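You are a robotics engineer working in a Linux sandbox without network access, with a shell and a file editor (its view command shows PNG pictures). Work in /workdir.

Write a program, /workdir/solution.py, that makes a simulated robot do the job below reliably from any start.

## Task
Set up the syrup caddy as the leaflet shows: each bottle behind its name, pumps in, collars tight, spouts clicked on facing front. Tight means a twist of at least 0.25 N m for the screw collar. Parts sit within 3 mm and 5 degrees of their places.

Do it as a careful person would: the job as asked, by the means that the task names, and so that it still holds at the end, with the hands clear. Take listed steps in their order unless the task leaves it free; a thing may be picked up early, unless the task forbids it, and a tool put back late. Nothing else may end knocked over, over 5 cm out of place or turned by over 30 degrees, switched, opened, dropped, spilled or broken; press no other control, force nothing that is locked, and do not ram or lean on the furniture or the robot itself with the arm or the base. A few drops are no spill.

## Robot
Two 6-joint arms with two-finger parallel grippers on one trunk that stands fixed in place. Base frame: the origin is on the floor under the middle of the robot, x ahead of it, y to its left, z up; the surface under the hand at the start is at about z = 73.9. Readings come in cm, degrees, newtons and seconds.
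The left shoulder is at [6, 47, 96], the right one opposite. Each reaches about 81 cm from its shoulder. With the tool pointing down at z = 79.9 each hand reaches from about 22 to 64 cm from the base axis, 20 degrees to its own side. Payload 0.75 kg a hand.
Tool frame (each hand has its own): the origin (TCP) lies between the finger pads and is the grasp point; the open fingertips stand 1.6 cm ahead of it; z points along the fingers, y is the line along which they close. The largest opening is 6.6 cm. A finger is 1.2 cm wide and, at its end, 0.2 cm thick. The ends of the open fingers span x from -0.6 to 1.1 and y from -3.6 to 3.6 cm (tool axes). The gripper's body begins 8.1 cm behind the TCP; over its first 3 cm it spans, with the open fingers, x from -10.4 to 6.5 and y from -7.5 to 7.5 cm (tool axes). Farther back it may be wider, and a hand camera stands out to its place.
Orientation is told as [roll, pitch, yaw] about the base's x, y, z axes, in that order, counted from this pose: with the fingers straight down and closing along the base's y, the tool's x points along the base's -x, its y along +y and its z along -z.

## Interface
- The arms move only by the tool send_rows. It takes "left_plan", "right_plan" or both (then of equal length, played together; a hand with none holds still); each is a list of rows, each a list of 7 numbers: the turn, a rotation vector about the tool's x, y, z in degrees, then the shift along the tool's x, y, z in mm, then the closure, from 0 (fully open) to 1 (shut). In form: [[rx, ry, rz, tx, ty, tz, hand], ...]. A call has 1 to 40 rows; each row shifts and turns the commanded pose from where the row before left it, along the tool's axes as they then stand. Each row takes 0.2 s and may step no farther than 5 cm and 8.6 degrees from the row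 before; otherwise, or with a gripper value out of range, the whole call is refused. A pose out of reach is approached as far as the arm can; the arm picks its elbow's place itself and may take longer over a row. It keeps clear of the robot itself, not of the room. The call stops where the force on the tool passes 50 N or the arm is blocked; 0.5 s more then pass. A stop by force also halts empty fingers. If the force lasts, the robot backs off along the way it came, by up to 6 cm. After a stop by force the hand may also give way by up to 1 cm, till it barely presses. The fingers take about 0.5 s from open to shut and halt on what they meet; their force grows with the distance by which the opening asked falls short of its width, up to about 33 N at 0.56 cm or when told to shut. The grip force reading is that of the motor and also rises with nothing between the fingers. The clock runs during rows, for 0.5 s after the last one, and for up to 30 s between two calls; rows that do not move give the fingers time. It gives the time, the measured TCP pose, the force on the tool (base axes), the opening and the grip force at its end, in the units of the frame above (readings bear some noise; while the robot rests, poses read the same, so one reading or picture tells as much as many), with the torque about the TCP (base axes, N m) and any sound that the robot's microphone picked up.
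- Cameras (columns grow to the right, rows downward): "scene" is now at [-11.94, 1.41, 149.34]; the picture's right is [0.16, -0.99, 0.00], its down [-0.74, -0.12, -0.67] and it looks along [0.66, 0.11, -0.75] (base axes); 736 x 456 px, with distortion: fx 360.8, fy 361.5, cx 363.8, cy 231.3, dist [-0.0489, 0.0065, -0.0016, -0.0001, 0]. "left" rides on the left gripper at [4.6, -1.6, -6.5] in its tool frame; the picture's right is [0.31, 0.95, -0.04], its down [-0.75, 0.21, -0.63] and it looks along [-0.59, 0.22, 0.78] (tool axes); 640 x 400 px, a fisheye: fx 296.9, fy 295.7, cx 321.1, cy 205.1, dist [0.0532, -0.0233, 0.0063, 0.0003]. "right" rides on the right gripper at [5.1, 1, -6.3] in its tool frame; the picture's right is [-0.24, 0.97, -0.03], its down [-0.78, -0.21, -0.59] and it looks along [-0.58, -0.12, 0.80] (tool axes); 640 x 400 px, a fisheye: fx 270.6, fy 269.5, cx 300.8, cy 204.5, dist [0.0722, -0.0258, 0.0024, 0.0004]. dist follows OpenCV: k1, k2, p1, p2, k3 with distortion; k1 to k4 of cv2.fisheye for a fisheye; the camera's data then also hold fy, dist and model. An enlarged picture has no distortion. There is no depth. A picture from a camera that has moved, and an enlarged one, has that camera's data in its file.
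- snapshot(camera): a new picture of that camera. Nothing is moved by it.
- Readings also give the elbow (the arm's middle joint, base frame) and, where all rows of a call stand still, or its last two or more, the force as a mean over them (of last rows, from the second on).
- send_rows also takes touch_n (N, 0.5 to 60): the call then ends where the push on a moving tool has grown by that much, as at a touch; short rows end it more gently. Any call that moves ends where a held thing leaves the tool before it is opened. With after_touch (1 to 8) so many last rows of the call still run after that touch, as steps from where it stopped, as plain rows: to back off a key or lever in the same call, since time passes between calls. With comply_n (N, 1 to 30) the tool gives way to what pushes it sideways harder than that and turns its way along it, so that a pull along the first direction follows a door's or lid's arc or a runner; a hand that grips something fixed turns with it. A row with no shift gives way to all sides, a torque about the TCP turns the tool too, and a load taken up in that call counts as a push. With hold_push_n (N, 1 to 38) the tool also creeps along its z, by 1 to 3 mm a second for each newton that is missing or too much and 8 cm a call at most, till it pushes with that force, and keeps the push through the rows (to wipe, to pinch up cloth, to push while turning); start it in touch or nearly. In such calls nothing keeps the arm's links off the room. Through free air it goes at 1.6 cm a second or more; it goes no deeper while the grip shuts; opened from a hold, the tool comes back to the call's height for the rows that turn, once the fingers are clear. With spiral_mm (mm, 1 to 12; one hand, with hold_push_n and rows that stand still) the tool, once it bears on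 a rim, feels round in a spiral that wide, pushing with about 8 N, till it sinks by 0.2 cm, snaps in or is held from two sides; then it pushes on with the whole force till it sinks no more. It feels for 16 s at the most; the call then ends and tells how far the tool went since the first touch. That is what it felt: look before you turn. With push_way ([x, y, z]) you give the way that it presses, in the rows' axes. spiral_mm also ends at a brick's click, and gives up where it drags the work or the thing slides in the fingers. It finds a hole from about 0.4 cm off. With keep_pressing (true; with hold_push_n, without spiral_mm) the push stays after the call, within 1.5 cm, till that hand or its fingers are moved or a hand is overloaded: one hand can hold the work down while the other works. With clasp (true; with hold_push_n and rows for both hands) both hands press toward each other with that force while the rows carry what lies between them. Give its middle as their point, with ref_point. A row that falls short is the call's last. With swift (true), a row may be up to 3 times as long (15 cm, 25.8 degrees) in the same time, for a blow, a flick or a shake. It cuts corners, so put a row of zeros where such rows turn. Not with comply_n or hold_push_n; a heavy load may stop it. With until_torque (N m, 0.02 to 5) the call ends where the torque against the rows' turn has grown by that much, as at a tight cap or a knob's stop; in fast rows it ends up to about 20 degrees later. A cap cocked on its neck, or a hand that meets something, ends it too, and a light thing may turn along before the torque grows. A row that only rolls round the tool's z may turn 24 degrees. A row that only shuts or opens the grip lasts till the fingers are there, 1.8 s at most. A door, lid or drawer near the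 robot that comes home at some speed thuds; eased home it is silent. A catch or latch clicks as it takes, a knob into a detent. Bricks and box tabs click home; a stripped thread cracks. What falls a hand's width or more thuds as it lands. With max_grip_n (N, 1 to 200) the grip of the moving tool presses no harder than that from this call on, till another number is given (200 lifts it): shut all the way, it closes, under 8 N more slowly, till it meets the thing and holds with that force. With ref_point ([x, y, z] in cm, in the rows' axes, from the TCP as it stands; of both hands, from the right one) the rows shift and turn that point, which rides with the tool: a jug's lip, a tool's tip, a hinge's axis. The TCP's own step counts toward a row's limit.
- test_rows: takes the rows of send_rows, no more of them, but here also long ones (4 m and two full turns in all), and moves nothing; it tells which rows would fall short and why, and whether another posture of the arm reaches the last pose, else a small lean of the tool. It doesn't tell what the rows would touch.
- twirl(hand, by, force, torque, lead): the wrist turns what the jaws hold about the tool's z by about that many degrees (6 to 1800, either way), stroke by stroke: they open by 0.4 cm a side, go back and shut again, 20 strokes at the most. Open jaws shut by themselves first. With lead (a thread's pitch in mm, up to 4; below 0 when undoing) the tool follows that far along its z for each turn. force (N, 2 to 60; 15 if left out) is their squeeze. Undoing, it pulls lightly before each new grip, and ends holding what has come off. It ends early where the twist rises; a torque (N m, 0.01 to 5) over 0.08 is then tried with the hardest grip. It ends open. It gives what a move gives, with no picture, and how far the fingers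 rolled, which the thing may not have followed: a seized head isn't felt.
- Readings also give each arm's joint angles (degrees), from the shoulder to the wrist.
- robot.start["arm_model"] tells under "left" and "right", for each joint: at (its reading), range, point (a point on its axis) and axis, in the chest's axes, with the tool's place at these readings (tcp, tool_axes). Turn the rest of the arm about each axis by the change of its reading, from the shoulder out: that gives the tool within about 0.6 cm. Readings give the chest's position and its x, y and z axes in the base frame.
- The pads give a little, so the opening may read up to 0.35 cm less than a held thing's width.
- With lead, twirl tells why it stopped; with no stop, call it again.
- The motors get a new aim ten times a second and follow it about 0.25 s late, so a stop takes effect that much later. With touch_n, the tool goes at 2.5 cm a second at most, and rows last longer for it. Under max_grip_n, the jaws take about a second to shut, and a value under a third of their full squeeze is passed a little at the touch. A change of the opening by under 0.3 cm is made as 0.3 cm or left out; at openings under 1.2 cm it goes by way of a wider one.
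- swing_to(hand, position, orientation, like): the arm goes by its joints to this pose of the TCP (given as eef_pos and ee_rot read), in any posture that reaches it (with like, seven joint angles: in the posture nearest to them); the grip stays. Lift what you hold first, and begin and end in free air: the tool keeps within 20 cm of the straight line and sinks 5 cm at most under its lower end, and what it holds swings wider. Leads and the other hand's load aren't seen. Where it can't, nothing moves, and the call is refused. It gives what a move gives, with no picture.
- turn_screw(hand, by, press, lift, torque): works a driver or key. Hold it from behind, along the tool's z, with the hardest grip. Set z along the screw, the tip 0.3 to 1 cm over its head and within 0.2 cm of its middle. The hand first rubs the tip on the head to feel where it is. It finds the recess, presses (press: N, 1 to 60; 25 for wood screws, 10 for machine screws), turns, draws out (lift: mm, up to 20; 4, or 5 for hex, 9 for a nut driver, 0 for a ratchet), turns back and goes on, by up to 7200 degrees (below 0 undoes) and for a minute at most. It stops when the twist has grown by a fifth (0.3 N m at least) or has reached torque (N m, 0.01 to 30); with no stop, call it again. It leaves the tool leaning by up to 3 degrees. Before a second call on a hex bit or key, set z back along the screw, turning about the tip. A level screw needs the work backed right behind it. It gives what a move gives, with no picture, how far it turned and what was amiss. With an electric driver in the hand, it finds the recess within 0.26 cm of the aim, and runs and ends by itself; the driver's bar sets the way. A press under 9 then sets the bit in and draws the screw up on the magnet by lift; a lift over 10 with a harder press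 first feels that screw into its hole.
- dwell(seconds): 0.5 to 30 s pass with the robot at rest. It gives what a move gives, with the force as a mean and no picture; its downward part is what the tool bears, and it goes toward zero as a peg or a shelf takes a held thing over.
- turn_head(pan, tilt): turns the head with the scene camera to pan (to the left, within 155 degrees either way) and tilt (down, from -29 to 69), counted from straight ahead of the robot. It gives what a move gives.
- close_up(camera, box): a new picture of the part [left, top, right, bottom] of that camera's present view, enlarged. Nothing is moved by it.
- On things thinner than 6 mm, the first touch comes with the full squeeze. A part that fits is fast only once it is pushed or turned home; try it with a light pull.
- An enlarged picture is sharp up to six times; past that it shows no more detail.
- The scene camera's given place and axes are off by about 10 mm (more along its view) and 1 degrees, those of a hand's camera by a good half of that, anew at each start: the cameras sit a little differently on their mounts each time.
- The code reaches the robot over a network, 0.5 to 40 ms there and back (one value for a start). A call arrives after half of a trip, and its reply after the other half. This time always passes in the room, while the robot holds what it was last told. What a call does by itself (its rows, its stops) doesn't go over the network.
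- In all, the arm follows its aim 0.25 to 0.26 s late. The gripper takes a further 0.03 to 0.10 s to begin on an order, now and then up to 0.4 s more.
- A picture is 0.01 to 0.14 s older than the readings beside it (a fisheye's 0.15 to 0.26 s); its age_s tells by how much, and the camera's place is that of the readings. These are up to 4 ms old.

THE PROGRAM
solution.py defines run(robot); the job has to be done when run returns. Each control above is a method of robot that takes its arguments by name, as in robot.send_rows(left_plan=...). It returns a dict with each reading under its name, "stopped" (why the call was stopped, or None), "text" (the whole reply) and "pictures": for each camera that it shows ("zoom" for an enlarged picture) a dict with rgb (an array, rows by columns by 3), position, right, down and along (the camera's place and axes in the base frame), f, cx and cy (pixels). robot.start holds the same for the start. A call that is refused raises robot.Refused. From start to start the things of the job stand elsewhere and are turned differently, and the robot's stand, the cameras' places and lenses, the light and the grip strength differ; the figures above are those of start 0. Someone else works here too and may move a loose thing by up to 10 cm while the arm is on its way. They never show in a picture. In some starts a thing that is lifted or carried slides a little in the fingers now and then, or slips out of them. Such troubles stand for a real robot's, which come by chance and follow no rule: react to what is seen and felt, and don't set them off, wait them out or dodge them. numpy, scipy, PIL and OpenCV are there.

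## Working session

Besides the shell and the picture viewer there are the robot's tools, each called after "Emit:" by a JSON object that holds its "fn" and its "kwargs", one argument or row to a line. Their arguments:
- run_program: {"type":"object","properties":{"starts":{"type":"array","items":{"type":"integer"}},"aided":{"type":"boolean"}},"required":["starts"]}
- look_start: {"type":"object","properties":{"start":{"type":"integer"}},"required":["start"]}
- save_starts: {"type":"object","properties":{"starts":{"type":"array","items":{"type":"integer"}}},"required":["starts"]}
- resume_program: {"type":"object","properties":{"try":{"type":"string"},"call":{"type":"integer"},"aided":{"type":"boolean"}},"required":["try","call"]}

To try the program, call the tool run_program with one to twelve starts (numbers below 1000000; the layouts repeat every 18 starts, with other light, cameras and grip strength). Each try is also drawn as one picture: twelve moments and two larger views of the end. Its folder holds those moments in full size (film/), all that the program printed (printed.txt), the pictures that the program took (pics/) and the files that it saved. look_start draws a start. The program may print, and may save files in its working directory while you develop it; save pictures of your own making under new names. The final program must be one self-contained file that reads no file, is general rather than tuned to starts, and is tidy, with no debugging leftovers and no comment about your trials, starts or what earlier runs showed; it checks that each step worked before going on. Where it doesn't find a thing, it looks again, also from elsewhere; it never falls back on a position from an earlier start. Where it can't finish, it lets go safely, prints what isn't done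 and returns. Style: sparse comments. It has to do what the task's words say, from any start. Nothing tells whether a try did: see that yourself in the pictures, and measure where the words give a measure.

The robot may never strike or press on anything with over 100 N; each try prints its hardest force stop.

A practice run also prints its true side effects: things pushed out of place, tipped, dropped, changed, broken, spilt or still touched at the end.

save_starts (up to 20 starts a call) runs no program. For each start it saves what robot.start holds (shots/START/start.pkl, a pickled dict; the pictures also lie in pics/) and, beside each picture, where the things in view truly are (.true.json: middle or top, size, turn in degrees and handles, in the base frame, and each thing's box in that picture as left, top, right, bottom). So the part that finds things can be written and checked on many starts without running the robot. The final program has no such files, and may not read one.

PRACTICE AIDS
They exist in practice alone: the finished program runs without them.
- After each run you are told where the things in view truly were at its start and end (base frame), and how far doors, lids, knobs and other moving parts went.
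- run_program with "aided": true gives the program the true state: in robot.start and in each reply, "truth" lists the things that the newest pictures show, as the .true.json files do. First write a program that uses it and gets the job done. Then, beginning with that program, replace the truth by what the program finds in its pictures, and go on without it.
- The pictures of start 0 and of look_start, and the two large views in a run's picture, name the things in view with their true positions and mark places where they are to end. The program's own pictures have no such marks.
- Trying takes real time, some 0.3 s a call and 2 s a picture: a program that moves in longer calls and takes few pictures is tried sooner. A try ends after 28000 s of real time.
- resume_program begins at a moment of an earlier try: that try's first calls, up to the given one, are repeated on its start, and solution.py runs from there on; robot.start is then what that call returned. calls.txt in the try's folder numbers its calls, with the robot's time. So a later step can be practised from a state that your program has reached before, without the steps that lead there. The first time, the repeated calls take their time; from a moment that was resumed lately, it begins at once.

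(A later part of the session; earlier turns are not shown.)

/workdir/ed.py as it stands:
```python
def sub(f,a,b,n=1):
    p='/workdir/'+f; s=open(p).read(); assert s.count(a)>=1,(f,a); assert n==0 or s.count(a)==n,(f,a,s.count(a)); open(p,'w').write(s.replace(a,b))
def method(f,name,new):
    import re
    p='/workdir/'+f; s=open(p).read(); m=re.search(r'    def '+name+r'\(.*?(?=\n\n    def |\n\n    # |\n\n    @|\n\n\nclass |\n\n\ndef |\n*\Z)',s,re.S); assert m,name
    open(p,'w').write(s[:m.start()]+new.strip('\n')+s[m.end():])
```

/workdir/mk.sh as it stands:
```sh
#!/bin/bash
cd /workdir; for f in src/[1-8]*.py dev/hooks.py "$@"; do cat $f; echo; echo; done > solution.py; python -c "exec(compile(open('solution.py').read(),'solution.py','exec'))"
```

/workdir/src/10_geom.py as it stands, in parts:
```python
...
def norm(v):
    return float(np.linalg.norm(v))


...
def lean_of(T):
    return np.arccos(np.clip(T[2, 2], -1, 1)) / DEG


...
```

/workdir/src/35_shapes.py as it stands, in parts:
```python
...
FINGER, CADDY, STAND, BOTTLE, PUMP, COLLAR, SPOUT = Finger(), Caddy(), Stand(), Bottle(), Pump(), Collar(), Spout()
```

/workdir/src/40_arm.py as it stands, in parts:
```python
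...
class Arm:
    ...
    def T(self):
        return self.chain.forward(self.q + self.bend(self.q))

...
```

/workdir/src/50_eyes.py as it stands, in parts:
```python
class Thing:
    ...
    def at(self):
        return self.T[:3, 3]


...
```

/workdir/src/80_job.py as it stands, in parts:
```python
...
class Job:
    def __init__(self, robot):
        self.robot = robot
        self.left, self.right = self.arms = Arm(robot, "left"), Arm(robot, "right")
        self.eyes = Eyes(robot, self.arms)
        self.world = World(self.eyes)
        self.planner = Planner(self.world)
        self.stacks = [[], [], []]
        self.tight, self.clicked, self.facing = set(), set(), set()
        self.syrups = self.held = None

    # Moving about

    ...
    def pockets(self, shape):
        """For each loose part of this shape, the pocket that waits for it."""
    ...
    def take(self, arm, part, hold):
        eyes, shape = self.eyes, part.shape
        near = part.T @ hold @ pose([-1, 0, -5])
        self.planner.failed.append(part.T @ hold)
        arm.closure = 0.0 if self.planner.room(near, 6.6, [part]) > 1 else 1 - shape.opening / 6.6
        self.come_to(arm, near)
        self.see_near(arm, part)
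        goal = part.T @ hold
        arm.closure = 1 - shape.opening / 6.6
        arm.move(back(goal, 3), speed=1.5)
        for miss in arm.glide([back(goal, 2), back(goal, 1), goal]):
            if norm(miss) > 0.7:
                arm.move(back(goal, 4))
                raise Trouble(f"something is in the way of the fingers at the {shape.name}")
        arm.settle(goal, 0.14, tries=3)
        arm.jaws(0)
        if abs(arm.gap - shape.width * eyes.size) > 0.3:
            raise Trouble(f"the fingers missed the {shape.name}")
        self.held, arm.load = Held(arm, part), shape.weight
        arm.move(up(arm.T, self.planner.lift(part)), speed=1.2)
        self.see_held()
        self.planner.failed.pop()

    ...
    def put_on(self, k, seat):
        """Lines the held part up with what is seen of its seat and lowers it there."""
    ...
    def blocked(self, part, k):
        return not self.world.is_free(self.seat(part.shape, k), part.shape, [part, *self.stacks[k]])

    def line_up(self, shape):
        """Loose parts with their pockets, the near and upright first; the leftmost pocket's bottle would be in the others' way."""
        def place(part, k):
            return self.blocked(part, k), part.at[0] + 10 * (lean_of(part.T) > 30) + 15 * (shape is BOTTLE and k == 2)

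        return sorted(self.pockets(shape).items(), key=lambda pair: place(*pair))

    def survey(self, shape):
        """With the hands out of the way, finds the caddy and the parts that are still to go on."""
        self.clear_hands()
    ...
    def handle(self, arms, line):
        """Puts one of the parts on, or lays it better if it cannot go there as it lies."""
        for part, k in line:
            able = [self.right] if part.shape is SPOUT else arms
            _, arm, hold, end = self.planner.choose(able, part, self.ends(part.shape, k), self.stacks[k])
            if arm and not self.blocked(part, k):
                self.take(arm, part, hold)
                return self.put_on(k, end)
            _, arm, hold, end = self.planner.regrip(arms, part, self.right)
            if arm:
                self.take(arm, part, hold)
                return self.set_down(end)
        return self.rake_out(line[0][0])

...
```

```bash
cd /workdir; cat mont.py | head -30; ls runs/045_start318/pics | grep png | sort -n | sed -n 60,200p | tr '\n' ' '
```

```text
import sys, cv2, numpy as np
import os
if os.path.exists(sys.argv[1]): os.remove(sys.argv[1])
out=sys.argv[1]; n=int(sys.argv[2]); fs=sys.argv[3:]
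sc=1
if fs[0].startswith('s='): sc=float(fs[0][2:]); fs=fs[1:]
ims=[cv2.imread(f) for f in fs]
if sc!=1: ims=[cv2.resize(i,None,fx=sc,fy=sc,interpolation=cv2.INTER_AREA if sc<1 else cv2.INTER_CUBIC) for i in ims]
h=max(i.shape[0] for i in ims); w=max(i.shape[1] for i in ims)
rows=(len(ims)+n-1)//n
G=np.zeros((rows*h,n*w,3),np.uint8)
for k,i in enumerate(ims):
    i=i.copy()
    p=fs[k].split('/')
    lab=p[-1][:-4] if len(p)<3 or len(set(f.rsplit('/',1)[0] for f in fs))==1 else p[1]+' '+p[-1][:-4]
    cv2.putText(i,lab,(3,12),0,0.42,(0,0,0),3);cv2.putText(i,lab,(3,12),0,0.42,(0,255,255),1)
    G[k//n*h:k//n*h+i.shape[0],k%n*w:k%n*w+i.shape[1]]=i
cv2.imwrite(out,G)
167_zoom.png 168_zoom.png 169_zoom.png 170_zoom.png 171_zoom.png 172_zoom.png 173_zoom.png 174_zoom.png 175_zoom.png 184_zoom.png 191_zoom.png 200_zoom.png 201_zoom.png 202_zoom.png 203_zoom.png 204_zoom.png 205_zoom.png 206_zoom.png 208_zoom.png 209_zoom.png 210_zoom.png 212_zoom.png 213_zoom.png 214_zoom.png 219_scene.png 239_zoom.png 248_zoom.png 250_zoom.png 266_zoom.png 267_zoom.png 268_zoom.png 269_zoom.png 270_zoom.png 271_zoom.png 272_zoom.png 273_zoom.png 274_zoom.png 275_zoom.png 276_scene.png 283_zoom.png 290_zoom.png 293_zoom.png 307_zoom.png 308_zoom.png 309_zoom.png 311_zoom.png 312_zoom.png 313_zoom.png 314_zoom.png 315_zoom.png 316_zoom.png 317_zoom.png 318_zoom.png 319_scene.png 326_zoom.png 334_zoom.png 336_zoom.png 351_zoom.png 352_zoom.png 353_zoom.png 354_zoom.png 355_zoom.png 356_zoom.png 357_zoom.png 358_zoom.png 359_zoom.png 360_zoom.png 361_zoom.png 362_scene.png 369_zoom.png 376_zoom.png 378_zoom.png 393_zoom.png 394_zoom.png 395_zoom.png 396_zoom.png 397_zoom.png 398_zoom.png 399_zoom.png 400_zoom.png 401_zoom.png 402_zoom.png 403_zoom.png 404_scene.png 411_zoom.png 418_zoom.png 420_zoom.png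 435_zoom.png 436_zoom.png 437_zoom.png 438_zoom.png 439_zoom.png 440_zoom.png 441_zoom.png 442_zoom.png 443_zoom.png 444_zoom.png 445_zoom.png 446_scene.png 452_zoom.png 460_zoom.png 462_zoom.png 476_zoom.png 477_zoom.png 478_zoom.png 479_zoom.png 480_zoom.png 481_zoom.png 482_zoom.png 483_zoom.png 484_zoom.png 485_zoom.png 486_zoom.png 487_scene.png 493_zoom.png 502_zoom.png 504_zoom.png 518_zoom.png 519_zoom.png 520_zoom.png 521_zoom.png 522_zoom.png 523_zoom.png 524_zoom.png 525_zoom.png 526_zoom.png 527_zoom.png 528_zoom.png 529_scene.png 535_zoom.png 544_zoom.png 546_zoom.png 560_zoom.png 561_zoom.png 562_zoom.png 563_zoom.png 564_zoom.png 565_zoom.png 566_zoom.png 567_zoom.png 568_zoom.png 
```

View /workdir/runs/045_start318/film.png

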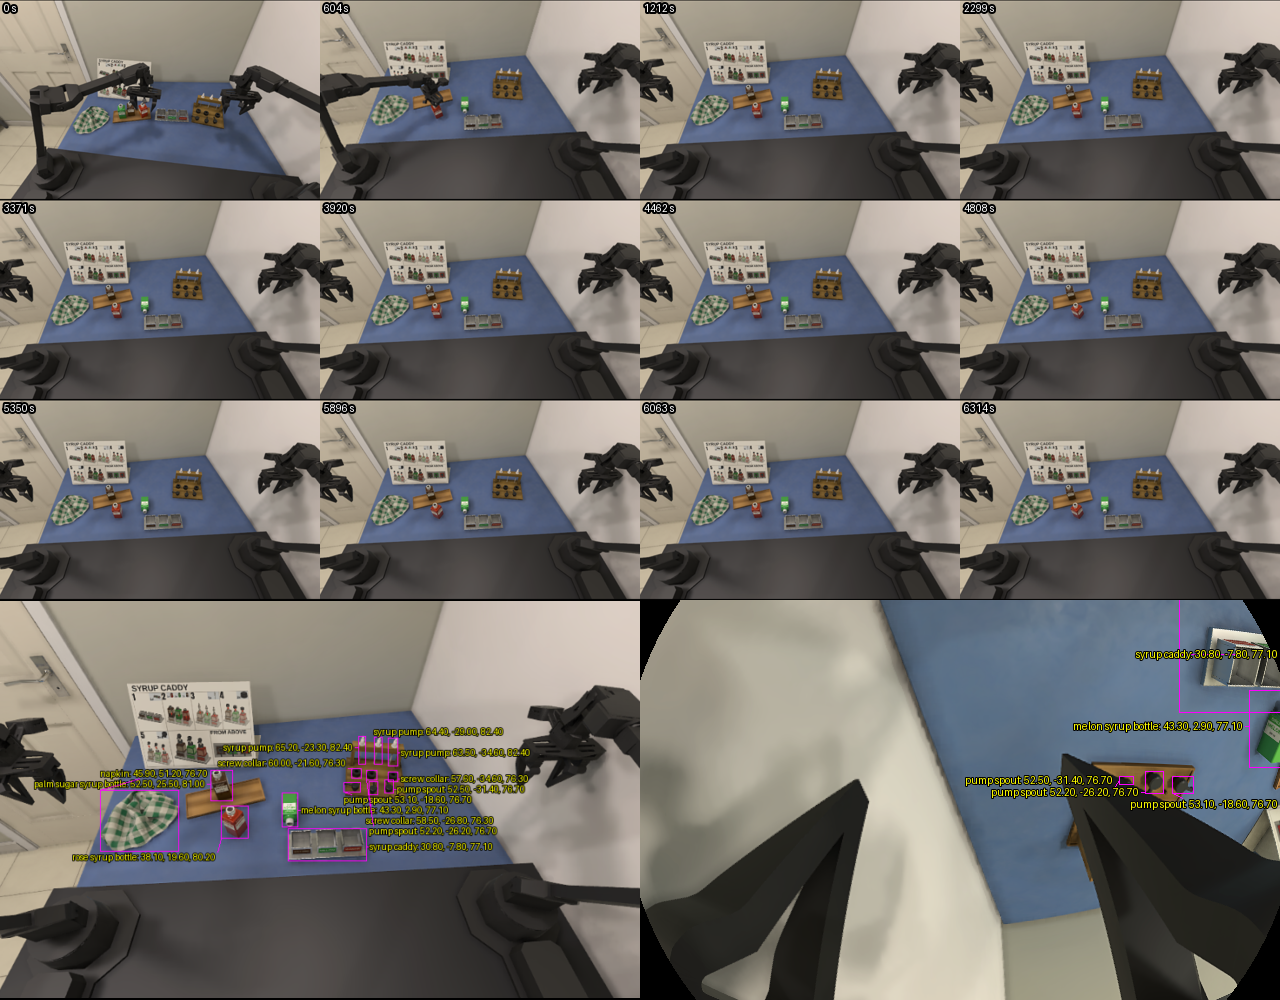

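```bash
cd /workdir && cat > t.py <<'EOF'
from ed import *
sub('src/80_job.py', '''        self.syrups = self.held = None
''', '''        self.syrups = self.held = None
        self.moved_from = []
''')
sub('src/80_job.py', '''            return self.blocked(part, k), part.at[0] + 10 * (lean_of(part.T) > 30) + 15 * (shape is BOTTLE and k == 2)
''', '''            in_vain = sum(norm(part.at - T[:3, 3]) < 6 and abs(lean_of(part.T) - lean_of(T)) < 30 for T in self.moved_from)
            return in_vain, self.blocked(part, k), part.at[0] + 10 * (lean_of(part.T) > 30) + 15 * (shape is BOTTLE and k == 2)
''')
sub('src/80_job.py', '''                self.take(arm, part, hold)
                return self.put_on(k, end)
''', '''                self.take(arm, part, hold)
                self.put_on(k, end)
                return self.moved_from.clear()
''')
sub('src/80_job.py', '''        self.planner.failed.append(part.T @ hold)
        arm.closure = 0.0 if''', '''        self.planner.failed.append(part.T @ hold)
        self.moved_from.append(part.T.copy())
        arm.closure = 0.0 if''')
EOF
cat ed.py; cat dev/main5.py; cat dev/slips.py; cat dev/s2.py; cat dev/s3.py; cat sum.sh; cat fin.sh
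```

```text
def sub(f,a,b,n=1):
    p='/workdir/'+f; s=open(p).read(); assert s.count(a)>=1,(f,a); assert n==0 or s.count(a)==n,(f,a,s.count(a)); open(p,'w').write(s.replace(a,b))
def method(f,name,new):
    import re
    p='/workdir/'+f; s=open(p).read(); m=re.search(r'    def '+name+r'\(.*?(?=\n\n    def |\n\n    # |\n\n    @|\n\n\nclass |\n\n\ndef |\n*\Z)',s,re.S); assert m,name
    open(p,'w').write(s[:m.start()]+new.strip('\n')+s[m.end():])
_fit_on=Job.fit_on
def fit_on(self,shape,count):
    if self.placed(shape)<count: checkpoint(self,f'{shape.name}{count}')
    _fit_on(self,shape,count)
Job.fit_on=fit_on
def main(robot):
    job = Job(robot)
    try: job.work()
    except Trouble as t: log('GAVE UP',t)
    finally:
        job.clear_hands(); checkpoint(job,'end'); log('UNDONE',job.undone())
        if PX.truth: verdict(job)
SLIPS={}
def start_no(): return int(os.getcwd().split('_start')[-1].split('_')[0])
_carry=Job.carry
CARRIED={}
def carry(self,end,rise):
    arm,part=self.held.arm,self.held.part; name=part.shape.name; CARRIED[name]=CARRIED.get(name,0)+1
    share=SLIPS.get(start_no(),{}).get((name,CARRIED[name]))
    if share is None: return _carry(self,end,rise)
    part.T=arm.T@self.held.grip; r=self.planner.route(arm,part,up(self.held.tool_for(end),rise)); n=int(share*len(r))
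    if n: arm.move(*r[:n],speed=2.5)
    log('PRINT FORCED SLIP',name,show(arm.T@self.held.grip)); arm.jaws(arm.gap+1); arm.send([],rest=2); arm.jaws(0); self.eyes.scene()
    log('PRINT now',[(t['centre'],t['tilt']) for t in things(PX.truth,NAMES[type(part.shape).__name__]) if 'size' in t])
    raise Trouble('the held thing left the tool')
Job.carry=carry
SLIPS.update({221:{('bottle',1):0.85,('bottle',4):0.7},222:{('bottle',2):0.75,('bottle',5):0.9},223:{('bottle',2):0.9,('bottle',4):0.15},224:{('bottle',3):0.85,('bottle',1):0.1},
225:{('bottle',3):0.92,('bottle',5):0.8},226:{('bottle',4):0.85},227:{('bottle',4):0.93,('bottle',1):0.6},228:{('bottle',1):0.95,('bottle',3):0.7}})
Job.assemble=lambda job: [job.fit_on(BOTTLE,n) for n in (1,2,3)]
def main(robot):
    job=Job(robot)
    try: job.work()
    except Trouble as t: log('GAVE UP',t)
    job.clear_hands(); verdict(job)
_persist=Job.persist
def persist(self,action,*a,tries=8): return _persist(self,action,*a,tries=min(tries,5))
Job.persist=persist
_survey=Job.survey
def survey(self,shape): self.clear_hands(); checkpoint(self,f's{PX.n}'); _survey(self,shape)
Job.survey=survey
SLIPS.update({221:{('bottle',1):0.85,('bottle',4):0.7},228:{('bottle',1):0.95,('bottle',3):0.7}})
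#!/bin/bash
for d in /workdir/runs/$1_start*; do echo "== ${d##*/}"; grep -E "PRINT|END|Trace|REFUSED|GAVE|UNDONE \['" $d/log.txt | sed -e 's/; the commanded.*//' -e 's/Traceback.*\(File.*File.*\)/\1/' | cut -c1-${2:-260} | uniq -f1 -c | sed "s#^ *1 ##;s#^ *##" | head -${3:-14}; python - $d/log.txt <<'P'
import sys,re
for l in open(sys.argv[1]):
    if 'VERDICT' in l:
        parts=l.split('|'); out=[re.search(r'\[.*yaw \S+',l).group(0)]
        for p in parts:
            r=re.findall(r'(\w*)\((\S+) (\S+) z(\S+) y(\S+) t(\S+)\)',p)
            if r: out.append(f"{','.join(x[0] for x in r if x[0])} n{len(r)} d{max(max(abs(float(x[1])),abs(float(x[2]))) for x in r)} z{'/'.join(sorted(set(x[3] for x in r)))} y{max(abs(int(x[4])) for x in r)} t{max(int(x[5]) for x in r)}")
        print('V',' |'.join(out))
P
done
#!/bin/bash
cd /workdir; python - <<'P'
import glob
s="\n\n\n".join(open(f).read().strip("\n") for f in sorted(glob.glob('src/[1-9]*.py')))+"\n"
open('solution.py','w').write(s); exec(compile(s,'solution.py','exec')); print(len(s.splitlines()),'lines')
P
```

```bash
cd /workdir; grep -c moved_from src/80_job.py; cat t.py | head -5
```

```text
0
from ed import *
sub('src/80_job.py', '''        self.syrups = self.held = None
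''', '''        self.syrups = self.held = None
        self.moved_from = []
''')
```

```bash
cd /workdir && cat > t.py <<'EOF'
from ed import *
sub('src/80_job.py', '''        self.syrups = self.held = None
''', '''        self.syrups = self.held = None
        self.tried = []
''')
method('src/80_job.py','line_up','''
    def line_up(self, shape):
        """Loose parts with their pockets: near, upright and untried ones first; the leftmost pocket's bottle would be in the way."""
        def place(part, k):
            tries = sum(norm(part.at - T[:3, 3]) < 6 and abs(lean_of(part.T) - lean_of(T)) < 30 for T in self.tried)
            return part.at[0] + 10 * (lean_of(part.T) > 30) + 15 * (tries + (shape is BOTTLE and k == 2)) + 50 * self.blocked(part, k)

        return sorted(self.pockets(shape).items(), key=lambda pair: place(*pair))
''')
sub('src/80_job.py', '''                self.take(arm, part, hold)
                return self.put_on(k, end)
''', '''                self.take(arm, part, hold)
                self.put_on(k, end)
                return self.tried.clear()
''')
sub('src/80_job.py', '''        self.planner.failed.append(part.T @ hold)
        arm.closure = 0.0 if''', '''        self.planner.failed.append(part.T @ hold)
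        self.tried.append(part.T.copy())
        arm.closure = 0.0 if''')
EOF
python t.py && grep -n "tried" src/80_job.py && ./mk.sh dev/main5.py
```

```text
18:        self.tried = []
304:        self.tried.append(part.T.copy())
445:        """Loose parts with their pockets: near, upright and untried ones first; the leftmost pocket's bottle would be in the way."""
447:            tries = sum(norm(part.at - T[:3, 3]) < 6 and abs(lean_of(part.T) - lean_of(T)) < 30 for T in self.tried)
479:                return self.tried.clear()
```

Emit:
{"fn": "run_program", "kwargs": {
  "starts": [318,324,325,326,327,328,329,330,331,332,333,334],
  "aided": true
}}

```text
start 318: the program ran to its end; ended at 256 s after 143 calls; force stops 0; side effects: none; picture: runs/046_start318/film.png
truly, at the start (base frame, cm): syrup caddy middle [53.5, -2.8, 77.1], turned -88.0 degrees; palm sugar syrup bottle middle [52.5, 25.5, 81.0], turned 106.0 degrees; syrup pump middle [65.2, -23.3, 82.4], turned -116.0 degrees; melon syrup bottle middle [49.5, 30.9, 81.0], turned 15.0 degrees; syrup pump middle [64.4, -29.0, 82.4], turned 19.0 degrees; rose syrup bottle middle [52.3, 16.9, 81.0], turned -146.0 degrees; syrup pump middle [63.5, -34.6, 82.4], turned -85.0 degrees; screw collar middle [60.0, -21.6, 76.3], turned 113.0 degrees; pump spout middle [53.1, -18.6, 76.7], turned 155.0 degrees; screw collar middle [58.5, -26.8, 76.3], turned -41.0 degrees; pump spout middle [52.2, -26.2, 76.7], turned 74.0 degrees; screw collar middle [57.6, -34.6, 76.3], turned 123.0 degrees; pump spout middle [52.5, -31.4, 76.7], turned 90.0 degrees; bottle board middle [51.6, 25.2, 75.3], turned -75.0 degrees; pump stand middle [58.2, -28.0, 80.1], turned -99.0 degrees
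truly, at the end (base frame, cm): syrup caddy middle [60.6, -0.3, 77.1], turned -85.0 degrees; palm sugar syrup bottle middle [52.5, 25.5, 81.0], turned 106.0 degrees; syrup pump middle [65.2, -23.3, 82.4], turned -116.0 degrees; melon syrup bottle middle [49.5, 30.9, 81.0], turned 15.0 degrees; syrup pump middle [64.4, -29.0, 82.4], turned 19.0 degrees; rose syrup bottle middle [52.3, 16.9, 81.0], turned -146.0 degrees; syrup pump middle [63.5, -34.6, 82.4], turned -85.0 degrees; screw collar middle [60.0, -21.6, 76.3], turned 113.0 degrees; pump spout middle [53.1, -18.6, 76.7], turned 155.0 degrees; screw collar middle [58.5, -26.8, 76.3], turned -41.0 degrees; pump spout middle [52.2, -26.2, 76.7], turned 74.0 degrees; screw collar middle [57.6, -34.6, 76.3], turned 123.0 degrees; pump spout middle [52.5, -31.4, 76.7], turned 90.0 degrees; napkin middle [45.9, 51.2, 76.7], its own corners [[46.2, 49.4, 74.8], [51.0, 42.5, 75.8], [48.8, 40.6, 74.8], [34.4, 58.6, 74.8]], 31% lying open

start 324: the program ran to its end; ended at 1462 s after 930 calls; force stops 0; side effects: none; picture: runs/046_start324/film.png
truly, at the start (base frame, cm): syrup caddy middle [51.6, -4.4, 76.5], turned -90.0 degrees; melon syrup bottle middle [49.7, 23.1, 80.9], turned -85.0 degrees; syrup pump middle [60.3, -24.0, 82.4], turned 9.0 degrees; rose syrup bottle middle [52.0, 15.7, 80.9], turned 84.0 degrees; syrup pump middle [61.4, -30.4, 82.4], turned -93.0 degrees; palm sugar syrup bottle middle [49.8, 31.8, 80.9], turned 54.0 degrees; syrup pump middle [62.4, -36.7, 82.4], turned -59.0 degrees; screw collar middle [55.1, -26.0, 75.6], turned -57.0 degrees; pump spout middle [47.2, -27.7, 76.1], turned -94.0 degrees; screw collar middle [55.2, -32.9, 75.6], turned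 162.0 degrees; pump spout middle [47.6, -31.8, 76.1], turned 105.0 degrees; screw collar middle [56.9, -38.8, 75.6], turned 49.0 degrees; pump spout middle [47.1, -39.8, 76.1], turned 30.0 degrees; pump stand middle [54.4, -31.5, 79.8], turned -80.0 degrees; bottle board middle [51.5, 23.9, 74.5], turned -78.0 degrees
truly, at the end (base frame, cm): syrup caddy middle [31.0, -8.1, 76.5], turned -90.0 degrees; melon syrup bottle middle [31.1, 0.3, 81.1], turned -91.0 degrees; syrup pump middle [31.0, 0.2, 83.9], turned 42.0 degrees; rose syrup bottle middle [31.0, -8.1, 81.1], turned 89.0 degrees; syrup pump middle [31.1, -8.1, 83.9], turned -53.0 degrees; palm sugar syrup bottle middle [30.9, -16.4, 81.1], turned -1.0 degrees; syrup pump middle [30.9, -16.4, 83.9], turned -25.0 degrees; screw collar middle [31.1, 0.3, 86.9], turned -33.0 degrees; pump spout middle [29.3, -16.4, 91.3], turned -90.0 degrees; screw collar middle [31.0, -8.1, 86.9], turned -156.0 degrees; pump spout middle [29.4, 0.3, 91.3], turned -93.0 degrees; screw collar middle [30.9, -16.4, 86.9], turned 50.0 degrees; pump spout middle [29.5, -8.1, 91.3], turned -89.0 degrees; napkin middle [47.8, 49.6, 75.8], its own corners [[48.1, 47.8, 73.9], [52.5, 40.6, 74.9], [50.2, 38.9, 73.9], [36.7, 57.6, 73.9]], 31% lying open

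start 325: the program ran to its end; ended at 1577 s after 985 calls; force stops 0; side effects: none; picture: runs/046_start325/film.png
truly, at the start (base frame, cm): syrup caddy middle [54.5, -9.9, 76.3], turned -71.0 degrees; rose syrup bottle middle [56.9, 11.7, 80.5], turned 0.0 degrees; syrup pump middle [64.2, -32.3, 82.0], turned -114.0 degrees; melon syrup bottle middle [58.3, 26.5, 80.5], turned -180.0 degrees; syrup pump middle [63.0, -38.4, 82.0], turned -97.0 degrees; palm sugar syrup bottle middle [55.1, 19.8, 80.5], turned 93.0 degrees; syrup pump middle [61.8, -44.5, 82.0], turned 50.0 degrees; screw collar middle [59.2, -31.1, 75.4], turned -67.0 degrees; pump spout middle [50.9, -30.5, 75.9], turned 68.0 degrees; screw collar middle [59.0, -35.9, 75.4], turned -9.0 degrees; pump spout middle [48.2, -36.2, 75.9], turned 153.0 degrees; screw collar middle [55.4, -41.9, 75.4], turned 169.0 degrees; pump spout middle [49.0, -41.9, 75.9], turned 88.0 degrees; bottle board middle [56.4, 19.6, 74.3], turned -98.0 degrees; pump stand middle [56.3, -37.1, 79.5], turned -101.0 degrees
truly, at the end (base frame, cm): syrup caddy middle [30.9, -8.0, 76.3], turned -90.0 degrees; rose syrup bottle middle [30.9, 0.1, 80.7], turned 0.0 degrees; syrup pump middle [30.9, -16.1, 83.5], turned -78.0 degrees; melon syrup bottle middle [30.9, -8.0, 80.7], turned 178.0 degrees; syrup pump middle [31.0, -8.0, 83.5], turned -51.0 degrees; palm sugar syrup bottle middle [30.9, -16.1, 80.7], turned 89.0 degrees; syrup pump middle [30.9, 0.1, 83.5], turned 106.0 degrees; screw collar middle [30.9, -8.0, 86.4], turned -71.0 degrees; pump spout middle [29.3, -16.2, 90.6], turned -89.0 degrees; screw collar middle [30.9, -16.1, 86.4], turned -34.0 degrees; pump spout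 middle [29.3, 0.1, 90.6], turned -90.0 degrees; screw collar middle [30.9, 0.1, 86.4], turned -179.0 degrees; pump spout middle [29.4, -8.0, 90.6], turned -90.0 degrees; napkin middle [50.2, 45.1, 75.6], its own corners [[50.4, 43.2, 73.7], [54.6, 36.0, 74.8], [52.2, 34.3, 73.7], [39.4, 53.4, 73.7]], 31% lying open; pump stand middle [56.3, -37.1, 79.5], turned -101.0 degrees

start 326: the program ran to its end; ended at 1473 s after 928 calls; force stops 0; side effects: none; picture: runs/046_start326/film.png
truly, at the start (base frame, cm): syrup caddy middle [48.8, -7.4, 75.7], turned -106.0 degrees; palm sugar syrup bottle middle [51.9, 12.8, 80.0], turned 100.0 degrees; syrup pump middle [57.4, -28.0, 81.5], turned 144.0 degrees; melon syrup bottle middle [58.5, 27.3, 80.0], turned -56.0 degrees; syrup pump middle [58.7, -34.2, 81.5], turned -100.0 degrees; rose syrup bottle middle [54.1, 20.0, 80.0], turned 170.0 degrees; syrup pump middle [60.1, -40.4, 81.5], turned -2.0 degrees; screw collar middle [48.8, -30.1, 74.8], turned 121.0 degrees; pump spout middle [42.9, -31.0, 75.2], turned 161.0 degrees; screw collar middle [52.5, -36.9, 74.8], turned -170.0 degrees; pump spout middle [44.9, -37.0, 75.2], turned 147.0 degrees; screw collar middle [54.4, -42.4, 74.8], turned -61.0 degrees; pump spout middle [44.7, -44.9, 75.2], turned -129.0 degrees; pump stand middle [51.9, -35.7, 79.0], turned -78.0 degrees; bottle board middle [54.9, 19.7, 73.6], turned -108.0 degrees
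truly, at the end (base frame, cm): syrup caddy middle [31.0, -8.1, 75.7], turned -97.0 degrees; palm sugar syrup bottle middle [32.0, 0.0, 80.2], turned 82.0 degrees; syrup pump middle [32.0, 0.0, 83.0], turned -165.0 degrees; melon syrup bottle middle [31.1, -8.1, 80.2], turned -99.0 degrees; syrup pump middle [31.0, -8.1, 83.0], turned -69.0 degrees; rose syrup bottle middle [30.0, -16.4, 80.2], turned 83.0 degrees; syrup pump middle [30.0, -16.4, 83.0], turned 49.0 degrees; screw collar middle [32.0, 0.0, 86.0], turned -172.0 degrees; pump spout middle [30.4, 0.2, 90.3], turned -97.0 degrees; screw collar middle [31.1, -8.1, 86.0], turned -105.0 degrees; pump spout middle [29.4, -7.9, 90.3], turned -97.0 degrees; screw collar middle [30.0, -16.4, 86.0], turned -17.0 degrees; pump spout middle [28.4, -16.2, 90.3], turned -96.0 degrees; napkin middle [48.5, 45.5, 75.0], its own corners [[48.7, 43.7, 73.1], [52.8, 36.3, 74.1], [50.4, 34.7, 73.1], [37.9, 54.0, 73.1]], 31% lying open; pump stand middle [52.0, -35.6, 79.0], turned -78.0 degrees

start 327: the program ran to its end; ended at 1444 s after 903 calls; force stops 0; side effects: none; picture: runs/046_start327/film.png
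truly, at the start (base frame, cm): syrup caddy middle [52.2, -5.3, 76.4], turned -97.0 degrees; palm sugar syrup bottle middle [54.4, 28.3, 80.8], turned -169.0 degrees; syrup pump middle [61.2, -26.9, 82.4], turned 134.0 degrees; rose syrup bottle middle [54.9, 21.3, 80.8], turned 94.0 degrees; syrup pump middle [61.8, -33.3, 82.4], turned -71.0 degrees; melon syrup bottle middle [56.8, 14.0, 80.8], turned 179.0 degrees; syrup pump middle [62.4, -39.8, 82.4], turned -22.0 degrees; screw collar middle [53.4, -27.0, 75.5], turned -63.0 degrees; pump spout middle [47.3, -26.8, 76.0], turned 149.0 degrees; screw collar middle [56.4, -32.8, 75.5], turned -151.0 degrees; pump spout middle [47.8, -33.0, 76.0], turned 78.0 degrees; screw collar middle [54.1, -39.7, 75.5], turned -7.0 degrees; pump spout middle [49.3, -38.8, 76.0], turned 157.0 degrees; bottle board middle [54.9, 21.3, 74.4], turned -86.0 degrees; pump stand middle [54.7, -34.0, 79.7], turned -85.0 degrees
truly, at the end (base frame, cm): syrup caddy middle [30.5, -7.7, 76.4], turned -90.0 degrees; palm sugar syrup bottle middle [30.5, 0.6, 81.0], turned 179.0 degrees; syrup pump middle [30.5, 0.6, 83.9], turned 173.0 degrees; rose syrup bottle middle [30.5, -7.7, 81.0], turned 88.0 degrees; syrup pump middle [30.5, -7.7, 83.9], turned -35.0 degrees; melon syrup bottle middle [30.4, -16.2, 81.0], turned 180.0 degrees; syrup pump middle [30.5, -16.2, 83.9], turned 39.0 degrees; screw collar middle [30.5, 0.6, 86.9], turned 19.0 degrees; pump spout middle [28.9, -7.7, 91.2], turned -91.0 degrees; screw collar middle [30.4, -16.2, 86.9], turned -83.0 degrees; pump spout middle [28.9, 0.6, 91.2], turned -89.0 degrees; screw collar middle [30.5, -7.7, 86.9], turned 56.0 degrees; pump spout middle [28.9, -16.1,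 91.2], turned -91.0 degrees; napkin middle [50.6, 48.0, 75.7], its own corners [[50.8, 46.1, 73.8], [54.8, 38.8, 74.8], [52.5, 37.2, 73.8], [40.0, 56.5, 73.8]], 31% lying open

start 328: the program ran to its end; ended at 1513 s after 954 calls; force stops 0; side effects: none; picture: runs/046_start328/film.png
truly, at the start (base frame, cm): syrup caddy middle [49.5, -3.0, 75.6], turned -100.0 degrees; palm sugar syrup bottle middle [52.3, 23.7, 79.8], turned 30.0 degrees; syrup pump middle [55.8, -24.3, 81.4], turned 95.0 degrees; melon syrup bottle middle [50.4, 31.1, 79.8], turned 92.0 degrees; syrup pump middle [57.7, -30.2, 81.4], turned -4.0 degrees; rose syrup bottle middle [55.1, 16.7, 79.8], turned 22.0 degrees; syrup pump middle [59.7, -36.1, 81.4], turned -102.0 degrees; screw collar middle [50.7, -25.1, 74.8], turned 158.0 degrees; pump spout middle [43.9, -27.7, 75.2], turned 116.0 degrees; screw collar middle [53.2, -31.5, 74.8], turned -129.0 degrees; pump spout middle [45.9, -33.3, 75.2], turned 154.0 degrees; screw collar middle [54.6, -40.0, 74.8], turned 21.0 degrees; pump spout middle [47.3, -40.3, 75.2], turned 70.0 degrees; bottle board middle [52.9, 23.9, 73.6], turned -80.0 degrees; pump stand middle [51.2, -32.4, 78.9], turned -72.0 degrees
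truly, at the end (base frame, cm): syrup caddy middle [31.0, -7.8, 75.6], turned -91.0 degrees; palm sugar syrup bottle middle [31.0, 0.3, 80.1], turned -1.0 degrees; syrup pump middle [31.0, 0.4, 82.8], turned 130.0 degrees; melon syrup bottle middle [31.0, -7.8, 80.1], turned 87.0 degrees; syrup pump middle [31.0, -7.8, 82.8], turned 26.0 degrees; rose syrup bottle middle [30.9, -15.9, 80.1], turned -1.0 degrees; syrup pump middle [30.9, -15.9, 82.8], turned -71.0 degrees; screw collar middle [31.0, 0.3, 85.7], turned -68.0 degrees; pump spout middle [29.5, 0.4, 90.0], turned -91.0 degrees; screw collar middle [31.0, -7.8, 85.7], turned 8.0 degrees; pump spout middle [29.4, -7.7, 90.0], turned -91.0 degrees; screw collar middle [30.9, -15.9, 85.7], turned 118.0 degrees; pump spout middle [29.4, -15.9, 90.0], turned -90.0 degrees; napkin middle [49.0, 49.6, 75.0], its own corners [[49.2, 47.7, 73.1], [53.1, 40.3, 74.1], [50.7, 38.8, 73.1], [38.5, 58.2, 73.1]], 31% lying open; pump stand middle [51.4, -32.3, 78.9], turned -72.0 degrees

start 329: the program ran to its end; ended at 1582 s after 984 calls; force stops 0; side effects: none; picture: runs/046_start329/film.png
truly, at the start (base frame, cm): syrup caddy middle [54.0, -10.2, 76.3], turned -72.0 degrees; palm sugar syrup bottle middle [50.0, 17.7, 80.2], turned -151.0 degrees; syrup pump middle [60.4, -33.0, 81.5], turned 53.0 degrees; rose syrup bottle middle [53.4, 25.8, 80.2], turned -110.0 degrees; syrup pump middle [59.9, -38.7, 81.5], turned -96.0 degrees; melon syrup bottle middle [47.8, 11.0, 80.2], turned 67.0 degrees; syrup pump middle [59.4, -44.4, 81.5], turned -28.0 degrees; screw collar middle [56.3, -32.4, 75.5], turned 21.0 degrees; pump spout middle [48.9, -32.5, 75.9], turned 83.0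 degrees; screw collar middle [52.2, -38.9, 75.5], turned -78.0 degrees; pump spout middle [46.6, -37.5, 75.9], turned -169.0 degrees; screw collar middle [53.3, -45.8, 75.5], turned 147.0 degrees; pump spout middle [48.3, -42.9, 75.9], turned 121.0 degrees; bottle board middle [51.0, 18.0, 74.5], turned -103.0 degrees; pump stand middle [53.7, -38.2, 79.2], turned -95.0 degrees
truly, at the end (base frame, cm): syrup caddy middle [30.4, -8.1, 76.3], turned -90.0 degrees; palm sugar syrup bottle middle [30.5, -0.7, 80.3], turned 178.0 degrees; syrup pump middle [30.4, -15.5, 82.9], turned 100.0 degrees; rose syrup bottle middle [30.4, -8.1, 80.3], turned 178.0 degrees; syrup pump middle [30.5, -8.1, 82.9], turned -68.0 degrees; melon syrup bottle middle [30.4, -15.4, 80.3], turned 89.0 degrees; syrup pump middle [30.4, -0.7, 82.9], turned 26.0 degrees; screw collar middle [30.4, -15.4, 85.5], turned -115.0 degrees; pump spout middle [29.0, -15.5, 89.4], turned -89.0 degrees; screw collar middle [30.5, -0.7, 85.5], turned 123.0 degrees; pump spout middle [29.0, -0.7, 89.4], turned -90.0 degrees; screw collar middle [30.4, -8.1, 85.5], turned 7.0 degrees; pump spout middle [29.1, -8.0, 89.4], turned -91.0 degrees; napkin middle [45.9, 43.3, 75.8], its own corners [[46.2, 41.5, 73.9], [50.6, 34.3, 75.0], [48.3, 32.6, 73.9], [34.8, 51.2, 74.0]], 31% lying open; pump stand middle [53.6, -38.1, 79.2], turned -95.0 degrees

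start 330: the program ran to its end; ended at 1500 s after 948 calls; force stops 0; side effects: none; picture: runs/046_start330/film.png
truly, at the start (base frame, cm): syrup caddy middle [56.1, -9.1, 77.4], turned -72.0 degrees; palm sugar syrup bottle middle [52.9, 10.4, 81.6], turned -51.0 degrees; syrup pump middle [59.7, -28.3, 83.1], turned -44.0 degrees; rose syrup bottle middle [49.2, 25.9, 81.6], turned -124.0 degrees; syrup pump middle [61.4, -34.2, 83.1], turned -172.0 degrees; melon syrup bottle middle [50.8, 18.2, 81.6], turned -147.0 degrees; syrup pump middle [63.2, -40.2, 83.1], turned -47.0 degrees; screw collar middle [54.1, -27.7, 76.5], turned 46.0 degrees; pump spout middle [47.2, -31.9, 76.9], turned 94.0 degrees; screw collar middle [56.0, -34.9, 76.5], turned 76.0 degrees; pump spout middle [47.7, -38.7, 76.9], turned -136.0 degrees; screw collar middle [56.4, -43.0, 76.5], turned 146.0 degrees; pump spout middle [49.7, -45.7, 76.9], turned 141.0 degrees; pump stand middle [54.9, -36.1, 80.6], turned -74.0 degrees; bottle board middle [50.8, 18.2, 75.4], turned -78.0 degrees
truly, at the end (base frame, cm): syrup caddy middle [29.3, -7.2, 77.4], turned -88.0 degrees; palm sugar syrup bottle middle [29.0, 0.8, 81.8], turned -90.0 degrees; syrup pump middle [29.0, 0.7, 84.5], turned -2.0 degrees; rose syrup bottle middle [29.2, -7.3, 81.8], turned -178.0 degrees; syrup pump middle [29.2, -7.3, 84.5], turned -140.0 degrees; melon syrup bottle middle [29.5, -15.4, 81.8], turned -179.0 degrees; syrup pump middle [29.5, -15.3, 84.5], turned 21.0 degrees; screw collar middle [29.0, 0.8, 87.4], turned -165.0 degrees; pump spout middle [27.4, 0.7, 91.6], turned -87.0 degrees; screw collar middle [29.2, -7.3, 87.4], turned 174.0 degrees; pump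 spout middle [27.9, -15.4, 91.6], turned -88.0 degrees; screw collar middle [29.5, -15.4, 87.4], turned -112.0 degrees; pump spout middle [27.7, -7.3, 91.6], turned -88.0 degrees; napkin middle [49.3, 45.0, 76.7], its own corners [[49.5, 43.2, 74.8], [53.7, 35.9, 75.9], [51.4, 34.3, 74.8], [38.5, 53.3, 74.8]], 31% lying open; pump stand middle [54.9, -36.1, 80.6], turned -74.0 degrees

start 331: the program ran to its end; ended at 1382 s after 871 calls; force stops 0; side effects: none; picture: runs/046_start331/film.png
truly, at the start (base frame, cm): syrup caddy middle [52.7, -6.4, 76.1], turned -79.0 degrees; palm sugar syrup bottle middle [49.3, 13.6, 80.2], turned 67.0 degrees; syrup pump middle [62.8, -26.6, 81.6], turned 136.0 degrees; melon syrup bottle middle [49.8, 21.8, 80.2], turned -15.0 degrees; syrup pump middle [62.7, -32.6, 81.6], turned -4.0 degrees; rose syrup bottle middle [53.2, 27.8, 80.2], turned -15.0 degrees; syrup pump middle [62.6, -38.6, 81.6], turned 41.0 degrees; screw collar middle [56.7, -26.6, 75.2], turned -142.0 degrees; pump spout middle [50.2, -26.5, 75.7], turned 90.0 degrees; screw collar middle [58.0, -31.1, 75.2], turned 123.0 degrees; pump spout middle [47.8, -32.2, 75.7], turned -3.0 degrees; screw collar middle [56.6, -36.8, 75.2], turned 31.0 degrees; pump spout middle [47.6, -38.2, 75.7], turned -75.0 degrees; pump stand middle [56.1, -32.6, 79.2], turned -91.0 degrees; bottle board middle [50.3, 20.8, 74.2], turned -115.0 degrees
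truly, at the end (base frame, cm): syrup caddy middle [30.1, -7.7, 76.1], turned -90.0 degrees; palm sugar syrup bottle middle [30.1, 0.0, 80.4], turned -1.0 degrees; syrup pump middle [30.1, -15.6, 83.0], turned -169.0 degrees; melon syrup bottle middle [30.2, -7.7, 80.4], turned -92.0 degrees; syrup pump middle [30.1, -7.7, 83.0], turned 32.0 degrees; rose syrup bottle middle [30.0, -15.6, 80.4], turned -1.0 degrees; syrup pump middle [30.1, 0.0, 83.0], turned 101.0 degrees; screw collar middle [30.2, -7.7, 85.8], turned -70.0 degrees; pump spout middle [28.6, -7.8, 89.9], turned -89.0 degrees; screw collar middle [30.0, -15.6, 85.8], turned -176.0 degrees; pump spout middle [28.6, 0.0, 89.9], turned -90.0 degrees; screw collar middle [30.1, 0.0, 85.8], turned 71.0 degrees; pump spout middle [28.6, -15.6, 89.9], turned -91.0 degrees; napkin middle [46.7, 48.5, 75.5], its own corners [[47.0, 46.7, 73.6], [51.6, 39.7, 74.7], [49.4, 37.9, 73.6], [35.5, 56.2, 73.6]], 31% lying open

start 332: the program ran to its end; ended at 1358 s after 860 calls; force stops 0; side effects: none; picture: runs/046_start332/film.png
truly, at the start (base frame, cm): syrup caddy middle [58.8, -5.4, 76.3], turned -90.0 degrees; palm sugar syrup bottle middle [56.2, 24.3, 80.4], turned 105.0 degrees; syrup pump middle [63.8, -24.7, 81.8], turned 104.0 degrees; rose syrup bottle middle [55.3, 31.9, 80.4], turned -157.0 degrees; syrup pump middle [63.7, -30.5, 81.8], turned 161.0 degrees; melon syrup bottle middle [53.1, 16.0, 80.4], turned 168.0 degrees; syrup pump middle [63.6, -36.4, 81.8], turned -95.0 degrees; screw collar middle [55.2, -23.3, 75.5], turned 113.0 degrees; pump spout middle [49.9, -25.1, 76.0], turned 145.0 degrees; screw collar middle [57.9, -29.4, 75.5], turned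 72.0 degrees; pump spout middle [51.4, -30.3, 76.0], turned -43.0 degrees; screw collar middle [55.9, -34.7, 75.5], turned -33.0 degrees; pump spout middle [50.5, -36.8, 76.0], turned 8.0 degrees; pump stand middle [57.3, -30.4, 79.4], turned -91.0 degrees; bottle board middle [54.9, 24.7, 74.5], turned -100.0 degrees
truly, at the end (base frame, cm): syrup caddy middle [29.4, -7.4, 76.3], turned -91.0 degrees; palm sugar syrup bottle middle [29.6, 0.1, 80.5], turned 89.0 degrees; syrup pump middle [29.2, -15.1, 83.1], turned 141.0 degrees; rose syrup bottle middle [29.4, -7.4, 80.5], turned 177.0 degrees; syrup pump middle [29.4, -7.4, 83.1], turned -167.0 degrees; melon syrup bottle middle [29.1, -15.1, 80.5], turned 89.0 degrees; syrup pump middle [29.7, 0.1, 83.1], turned -39.0 degrees; screw collar middle [29.6, 0.1, 85.8], turned -148.0 degrees; pump spout middle [28.2, 0.2, 89.8], turned -91.0 degrees; screw collar middle [29.1, -15.1, 85.8], turned -170.0 degrees; pump spout middle [27.7, -15.1, 89.8], turned -92.0 degrees; screw collar middle [29.4, -7.4, 85.8], turned 102.0 degrees; pump spout middle [27.9, -7.4, 89.8], turned -91.0 degrees; napkin middle [48.7, 50.0, 75.9], its own corners [[49.0, 48.2, 74.0], [53.6, 41.1, 75.0], [51.4, 39.4, 74.0], [37.5, 57.7, 74.0]], 31% lying open

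start 333: the program ran to its end; ended at 1444 s after 914 calls; force stops 0; side effects: none; picture: runs/046_start333/film.png
truly, at the start (base frame, cm): syrup caddy middle [52.7, -10.5, 75.8], turned -82.0 degrees; rose syrup bottle middle [56.9, 10.6, 80.2], turned -94.0 degrees; syrup pump middle [58.9, -30.3, 81.8], turned -156.0 degrees; melon syrup bottle middle [57.3, 25.8, 80.5], turned -76.0 degrees; syrup pump middle [59.8, -36.7, 81.8], turned 140.0 degrees; palm sugar syrup bottle middle [58.0, 18.0, 80.2], turned 71.0 degrees; syrup pump middle [60.7, -43.0, 81.8], turned 54.0 degrees; screw collar middle [52.4, -31.3, 74.9], turned 111.0 degrees; pump spout middle [44.7, -32.3, 75.4], turned 93.0 degrees; screw collar middle [53.5, -36.4, 74.9], turned 148.0 degrees; pump spout middle [44.7, -38.2, 75.4], turned -159.0 degrees; screw collar middle [52.9, -46.3, 74.9], turned 155.0 degrees; pump spout middle [46.7, -44.3, 75.4], turned 111.0 degrees; pump stand middle [52.8, -37.7, 79.1], turned -82.0 degrees; bottle board middle [57.3, 17.2, 73.8], turned -99.0 degrees
truly, at the end (base frame, cm): syrup caddy middle [30.8, -7.5, 75.8], turned -89.0 degrees; rose syrup bottle middle [30.7, 0.9, 80.4], turned -90.0 degrees; syrup pump middle [30.7, 1.0, 83.3], turned -115.0 degrees; melon syrup bottle middle [30.9, -7.4, 80.4], turned -91.0 degrees; syrup pump middle [30.8, -7.4, 83.3], turned 176.0 degrees; palm sugar syrup bottle middle [30.8, -15.9, 80.4], turned 91.0 degrees; syrup pump middle [30.8, -15.9, 83.3], turned 110.0 degrees; screw collar middle [30.7, 0.9, 86.2], turned 179.0 degrees; pump spout middle [29.1, 0.9, 90.6], turned -88.0 degrees; screw collar middle [30.8, -15.9, 86.2], turned -140.0 degrees; pump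 spout middle [29.2, -15.9, 90.6], turned -90.0 degrees; screw collar middle [30.9, -7.4, 86.2], turned -117.0 degrees; pump spout middle [29.2, -7.4, 90.6], turned -90.0 degrees; napkin middle [52.8, 42.8, 75.1], its own corners [[52.9, 41.0, 73.2], [56.7, 33.5, 74.2], [54.3, 32.0, 73.2], [42.5, 51.7, 73.2]], 31% lying open; pump stand middle [52.9, -37.6, 79.1], turned -82.0 degrees

start 334: the program ran to its end; ended at 1445 s after 899 calls; force stops 0; side effects: none; picture: runs/046_start334/film.png
truly, at the start (base frame, cm): syrup caddy middle [50.3, -5.0, 76.2], turned -64.0 degrees; rose syrup bottle middle [53.2, 30.3, 80.3], turned 28.0 degrees; syrup pump middle [60.1, -25.2, 81.8], turned -130.0 degrees; melon syrup bottle middle [53.5, 22.4, 80.3], turned 100.0 degrees; syrup pump middle [61.7, -31.0, 81.8], turned -81.0 degrees; palm sugar syrup bottle middle [51.1, 15.8, 80.3], turned -102.0 degrees; syrup pump middle [63.2, -36.9, 81.8], turned 51.0 degrees; screw collar middle [53.7, -25.1, 75.3], turned -60.0 degrees; pump spout middle [47.8, -28.4, 75.8], turned 105.0 degrees; screw collar middle [57.0, -30.0, 75.3], turned -12.0 degrees; pump spout middle [47.1, -34.5, 75.8], turned 30.0 degrees; screw collar middle [58.2, -37.7, 75.3], turned -114.0 degrees; pump spout middle [51.9, -39.7, 75.8], turned 131.0 degrees; pump stand middle [55.2, -32.7, 79.3], turned -75.0 degrees; bottle board middle [52.1, 23.0, 74.3], turned -98.0 degrees
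truly, at the end (base frame, cm): syrup caddy middle [30.5, -7.5, 76.2], turned -89.0 degrees; rose syrup bottle middle [30.5, 0.3, 80.5], turned 0.0 degrees; syrup pump middle [30.4, 0.4, 83.2], turned -88.0 degrees; melon syrup bottle middle [30.6, -7.5, 80.5], turned 89.0 degrees; syrup pump middle [30.5, -7.5, 83.2], turned -38.0 degrees; palm sugar syrup bottle middle [30.5, -15.5, 80.5], turned -180.0 degrees; syrup pump middle [30.5, -15.5, 83.2], turned 88.0 degrees; screw collar middle [30.5, 0.3, 86.0], turned -52.0 degrees; pump spout middle [29.0, -7.5, 90.2], turned -90.0 degrees; screw collar middle [30.6, -7.5, 86.0], turned 13.0 degrees; pump spout middle [28.9, 0.4, 90.2], turned -89.0 degrees; screw collar middle [30.5, -15.5, 86.0], turned -88.0 degrees; pump spout middle [29.0, -15.5, 90.2], turned -90.0 degrees; napkin middle [48.5, 48.2, 75.6], its own corners [[48.8, 46.4, 73.7], [53.0, 39.1, 74.7], [50.7, 37.5, 73.7], [37.6, 56.4, 73.7]], 31% lying open
```

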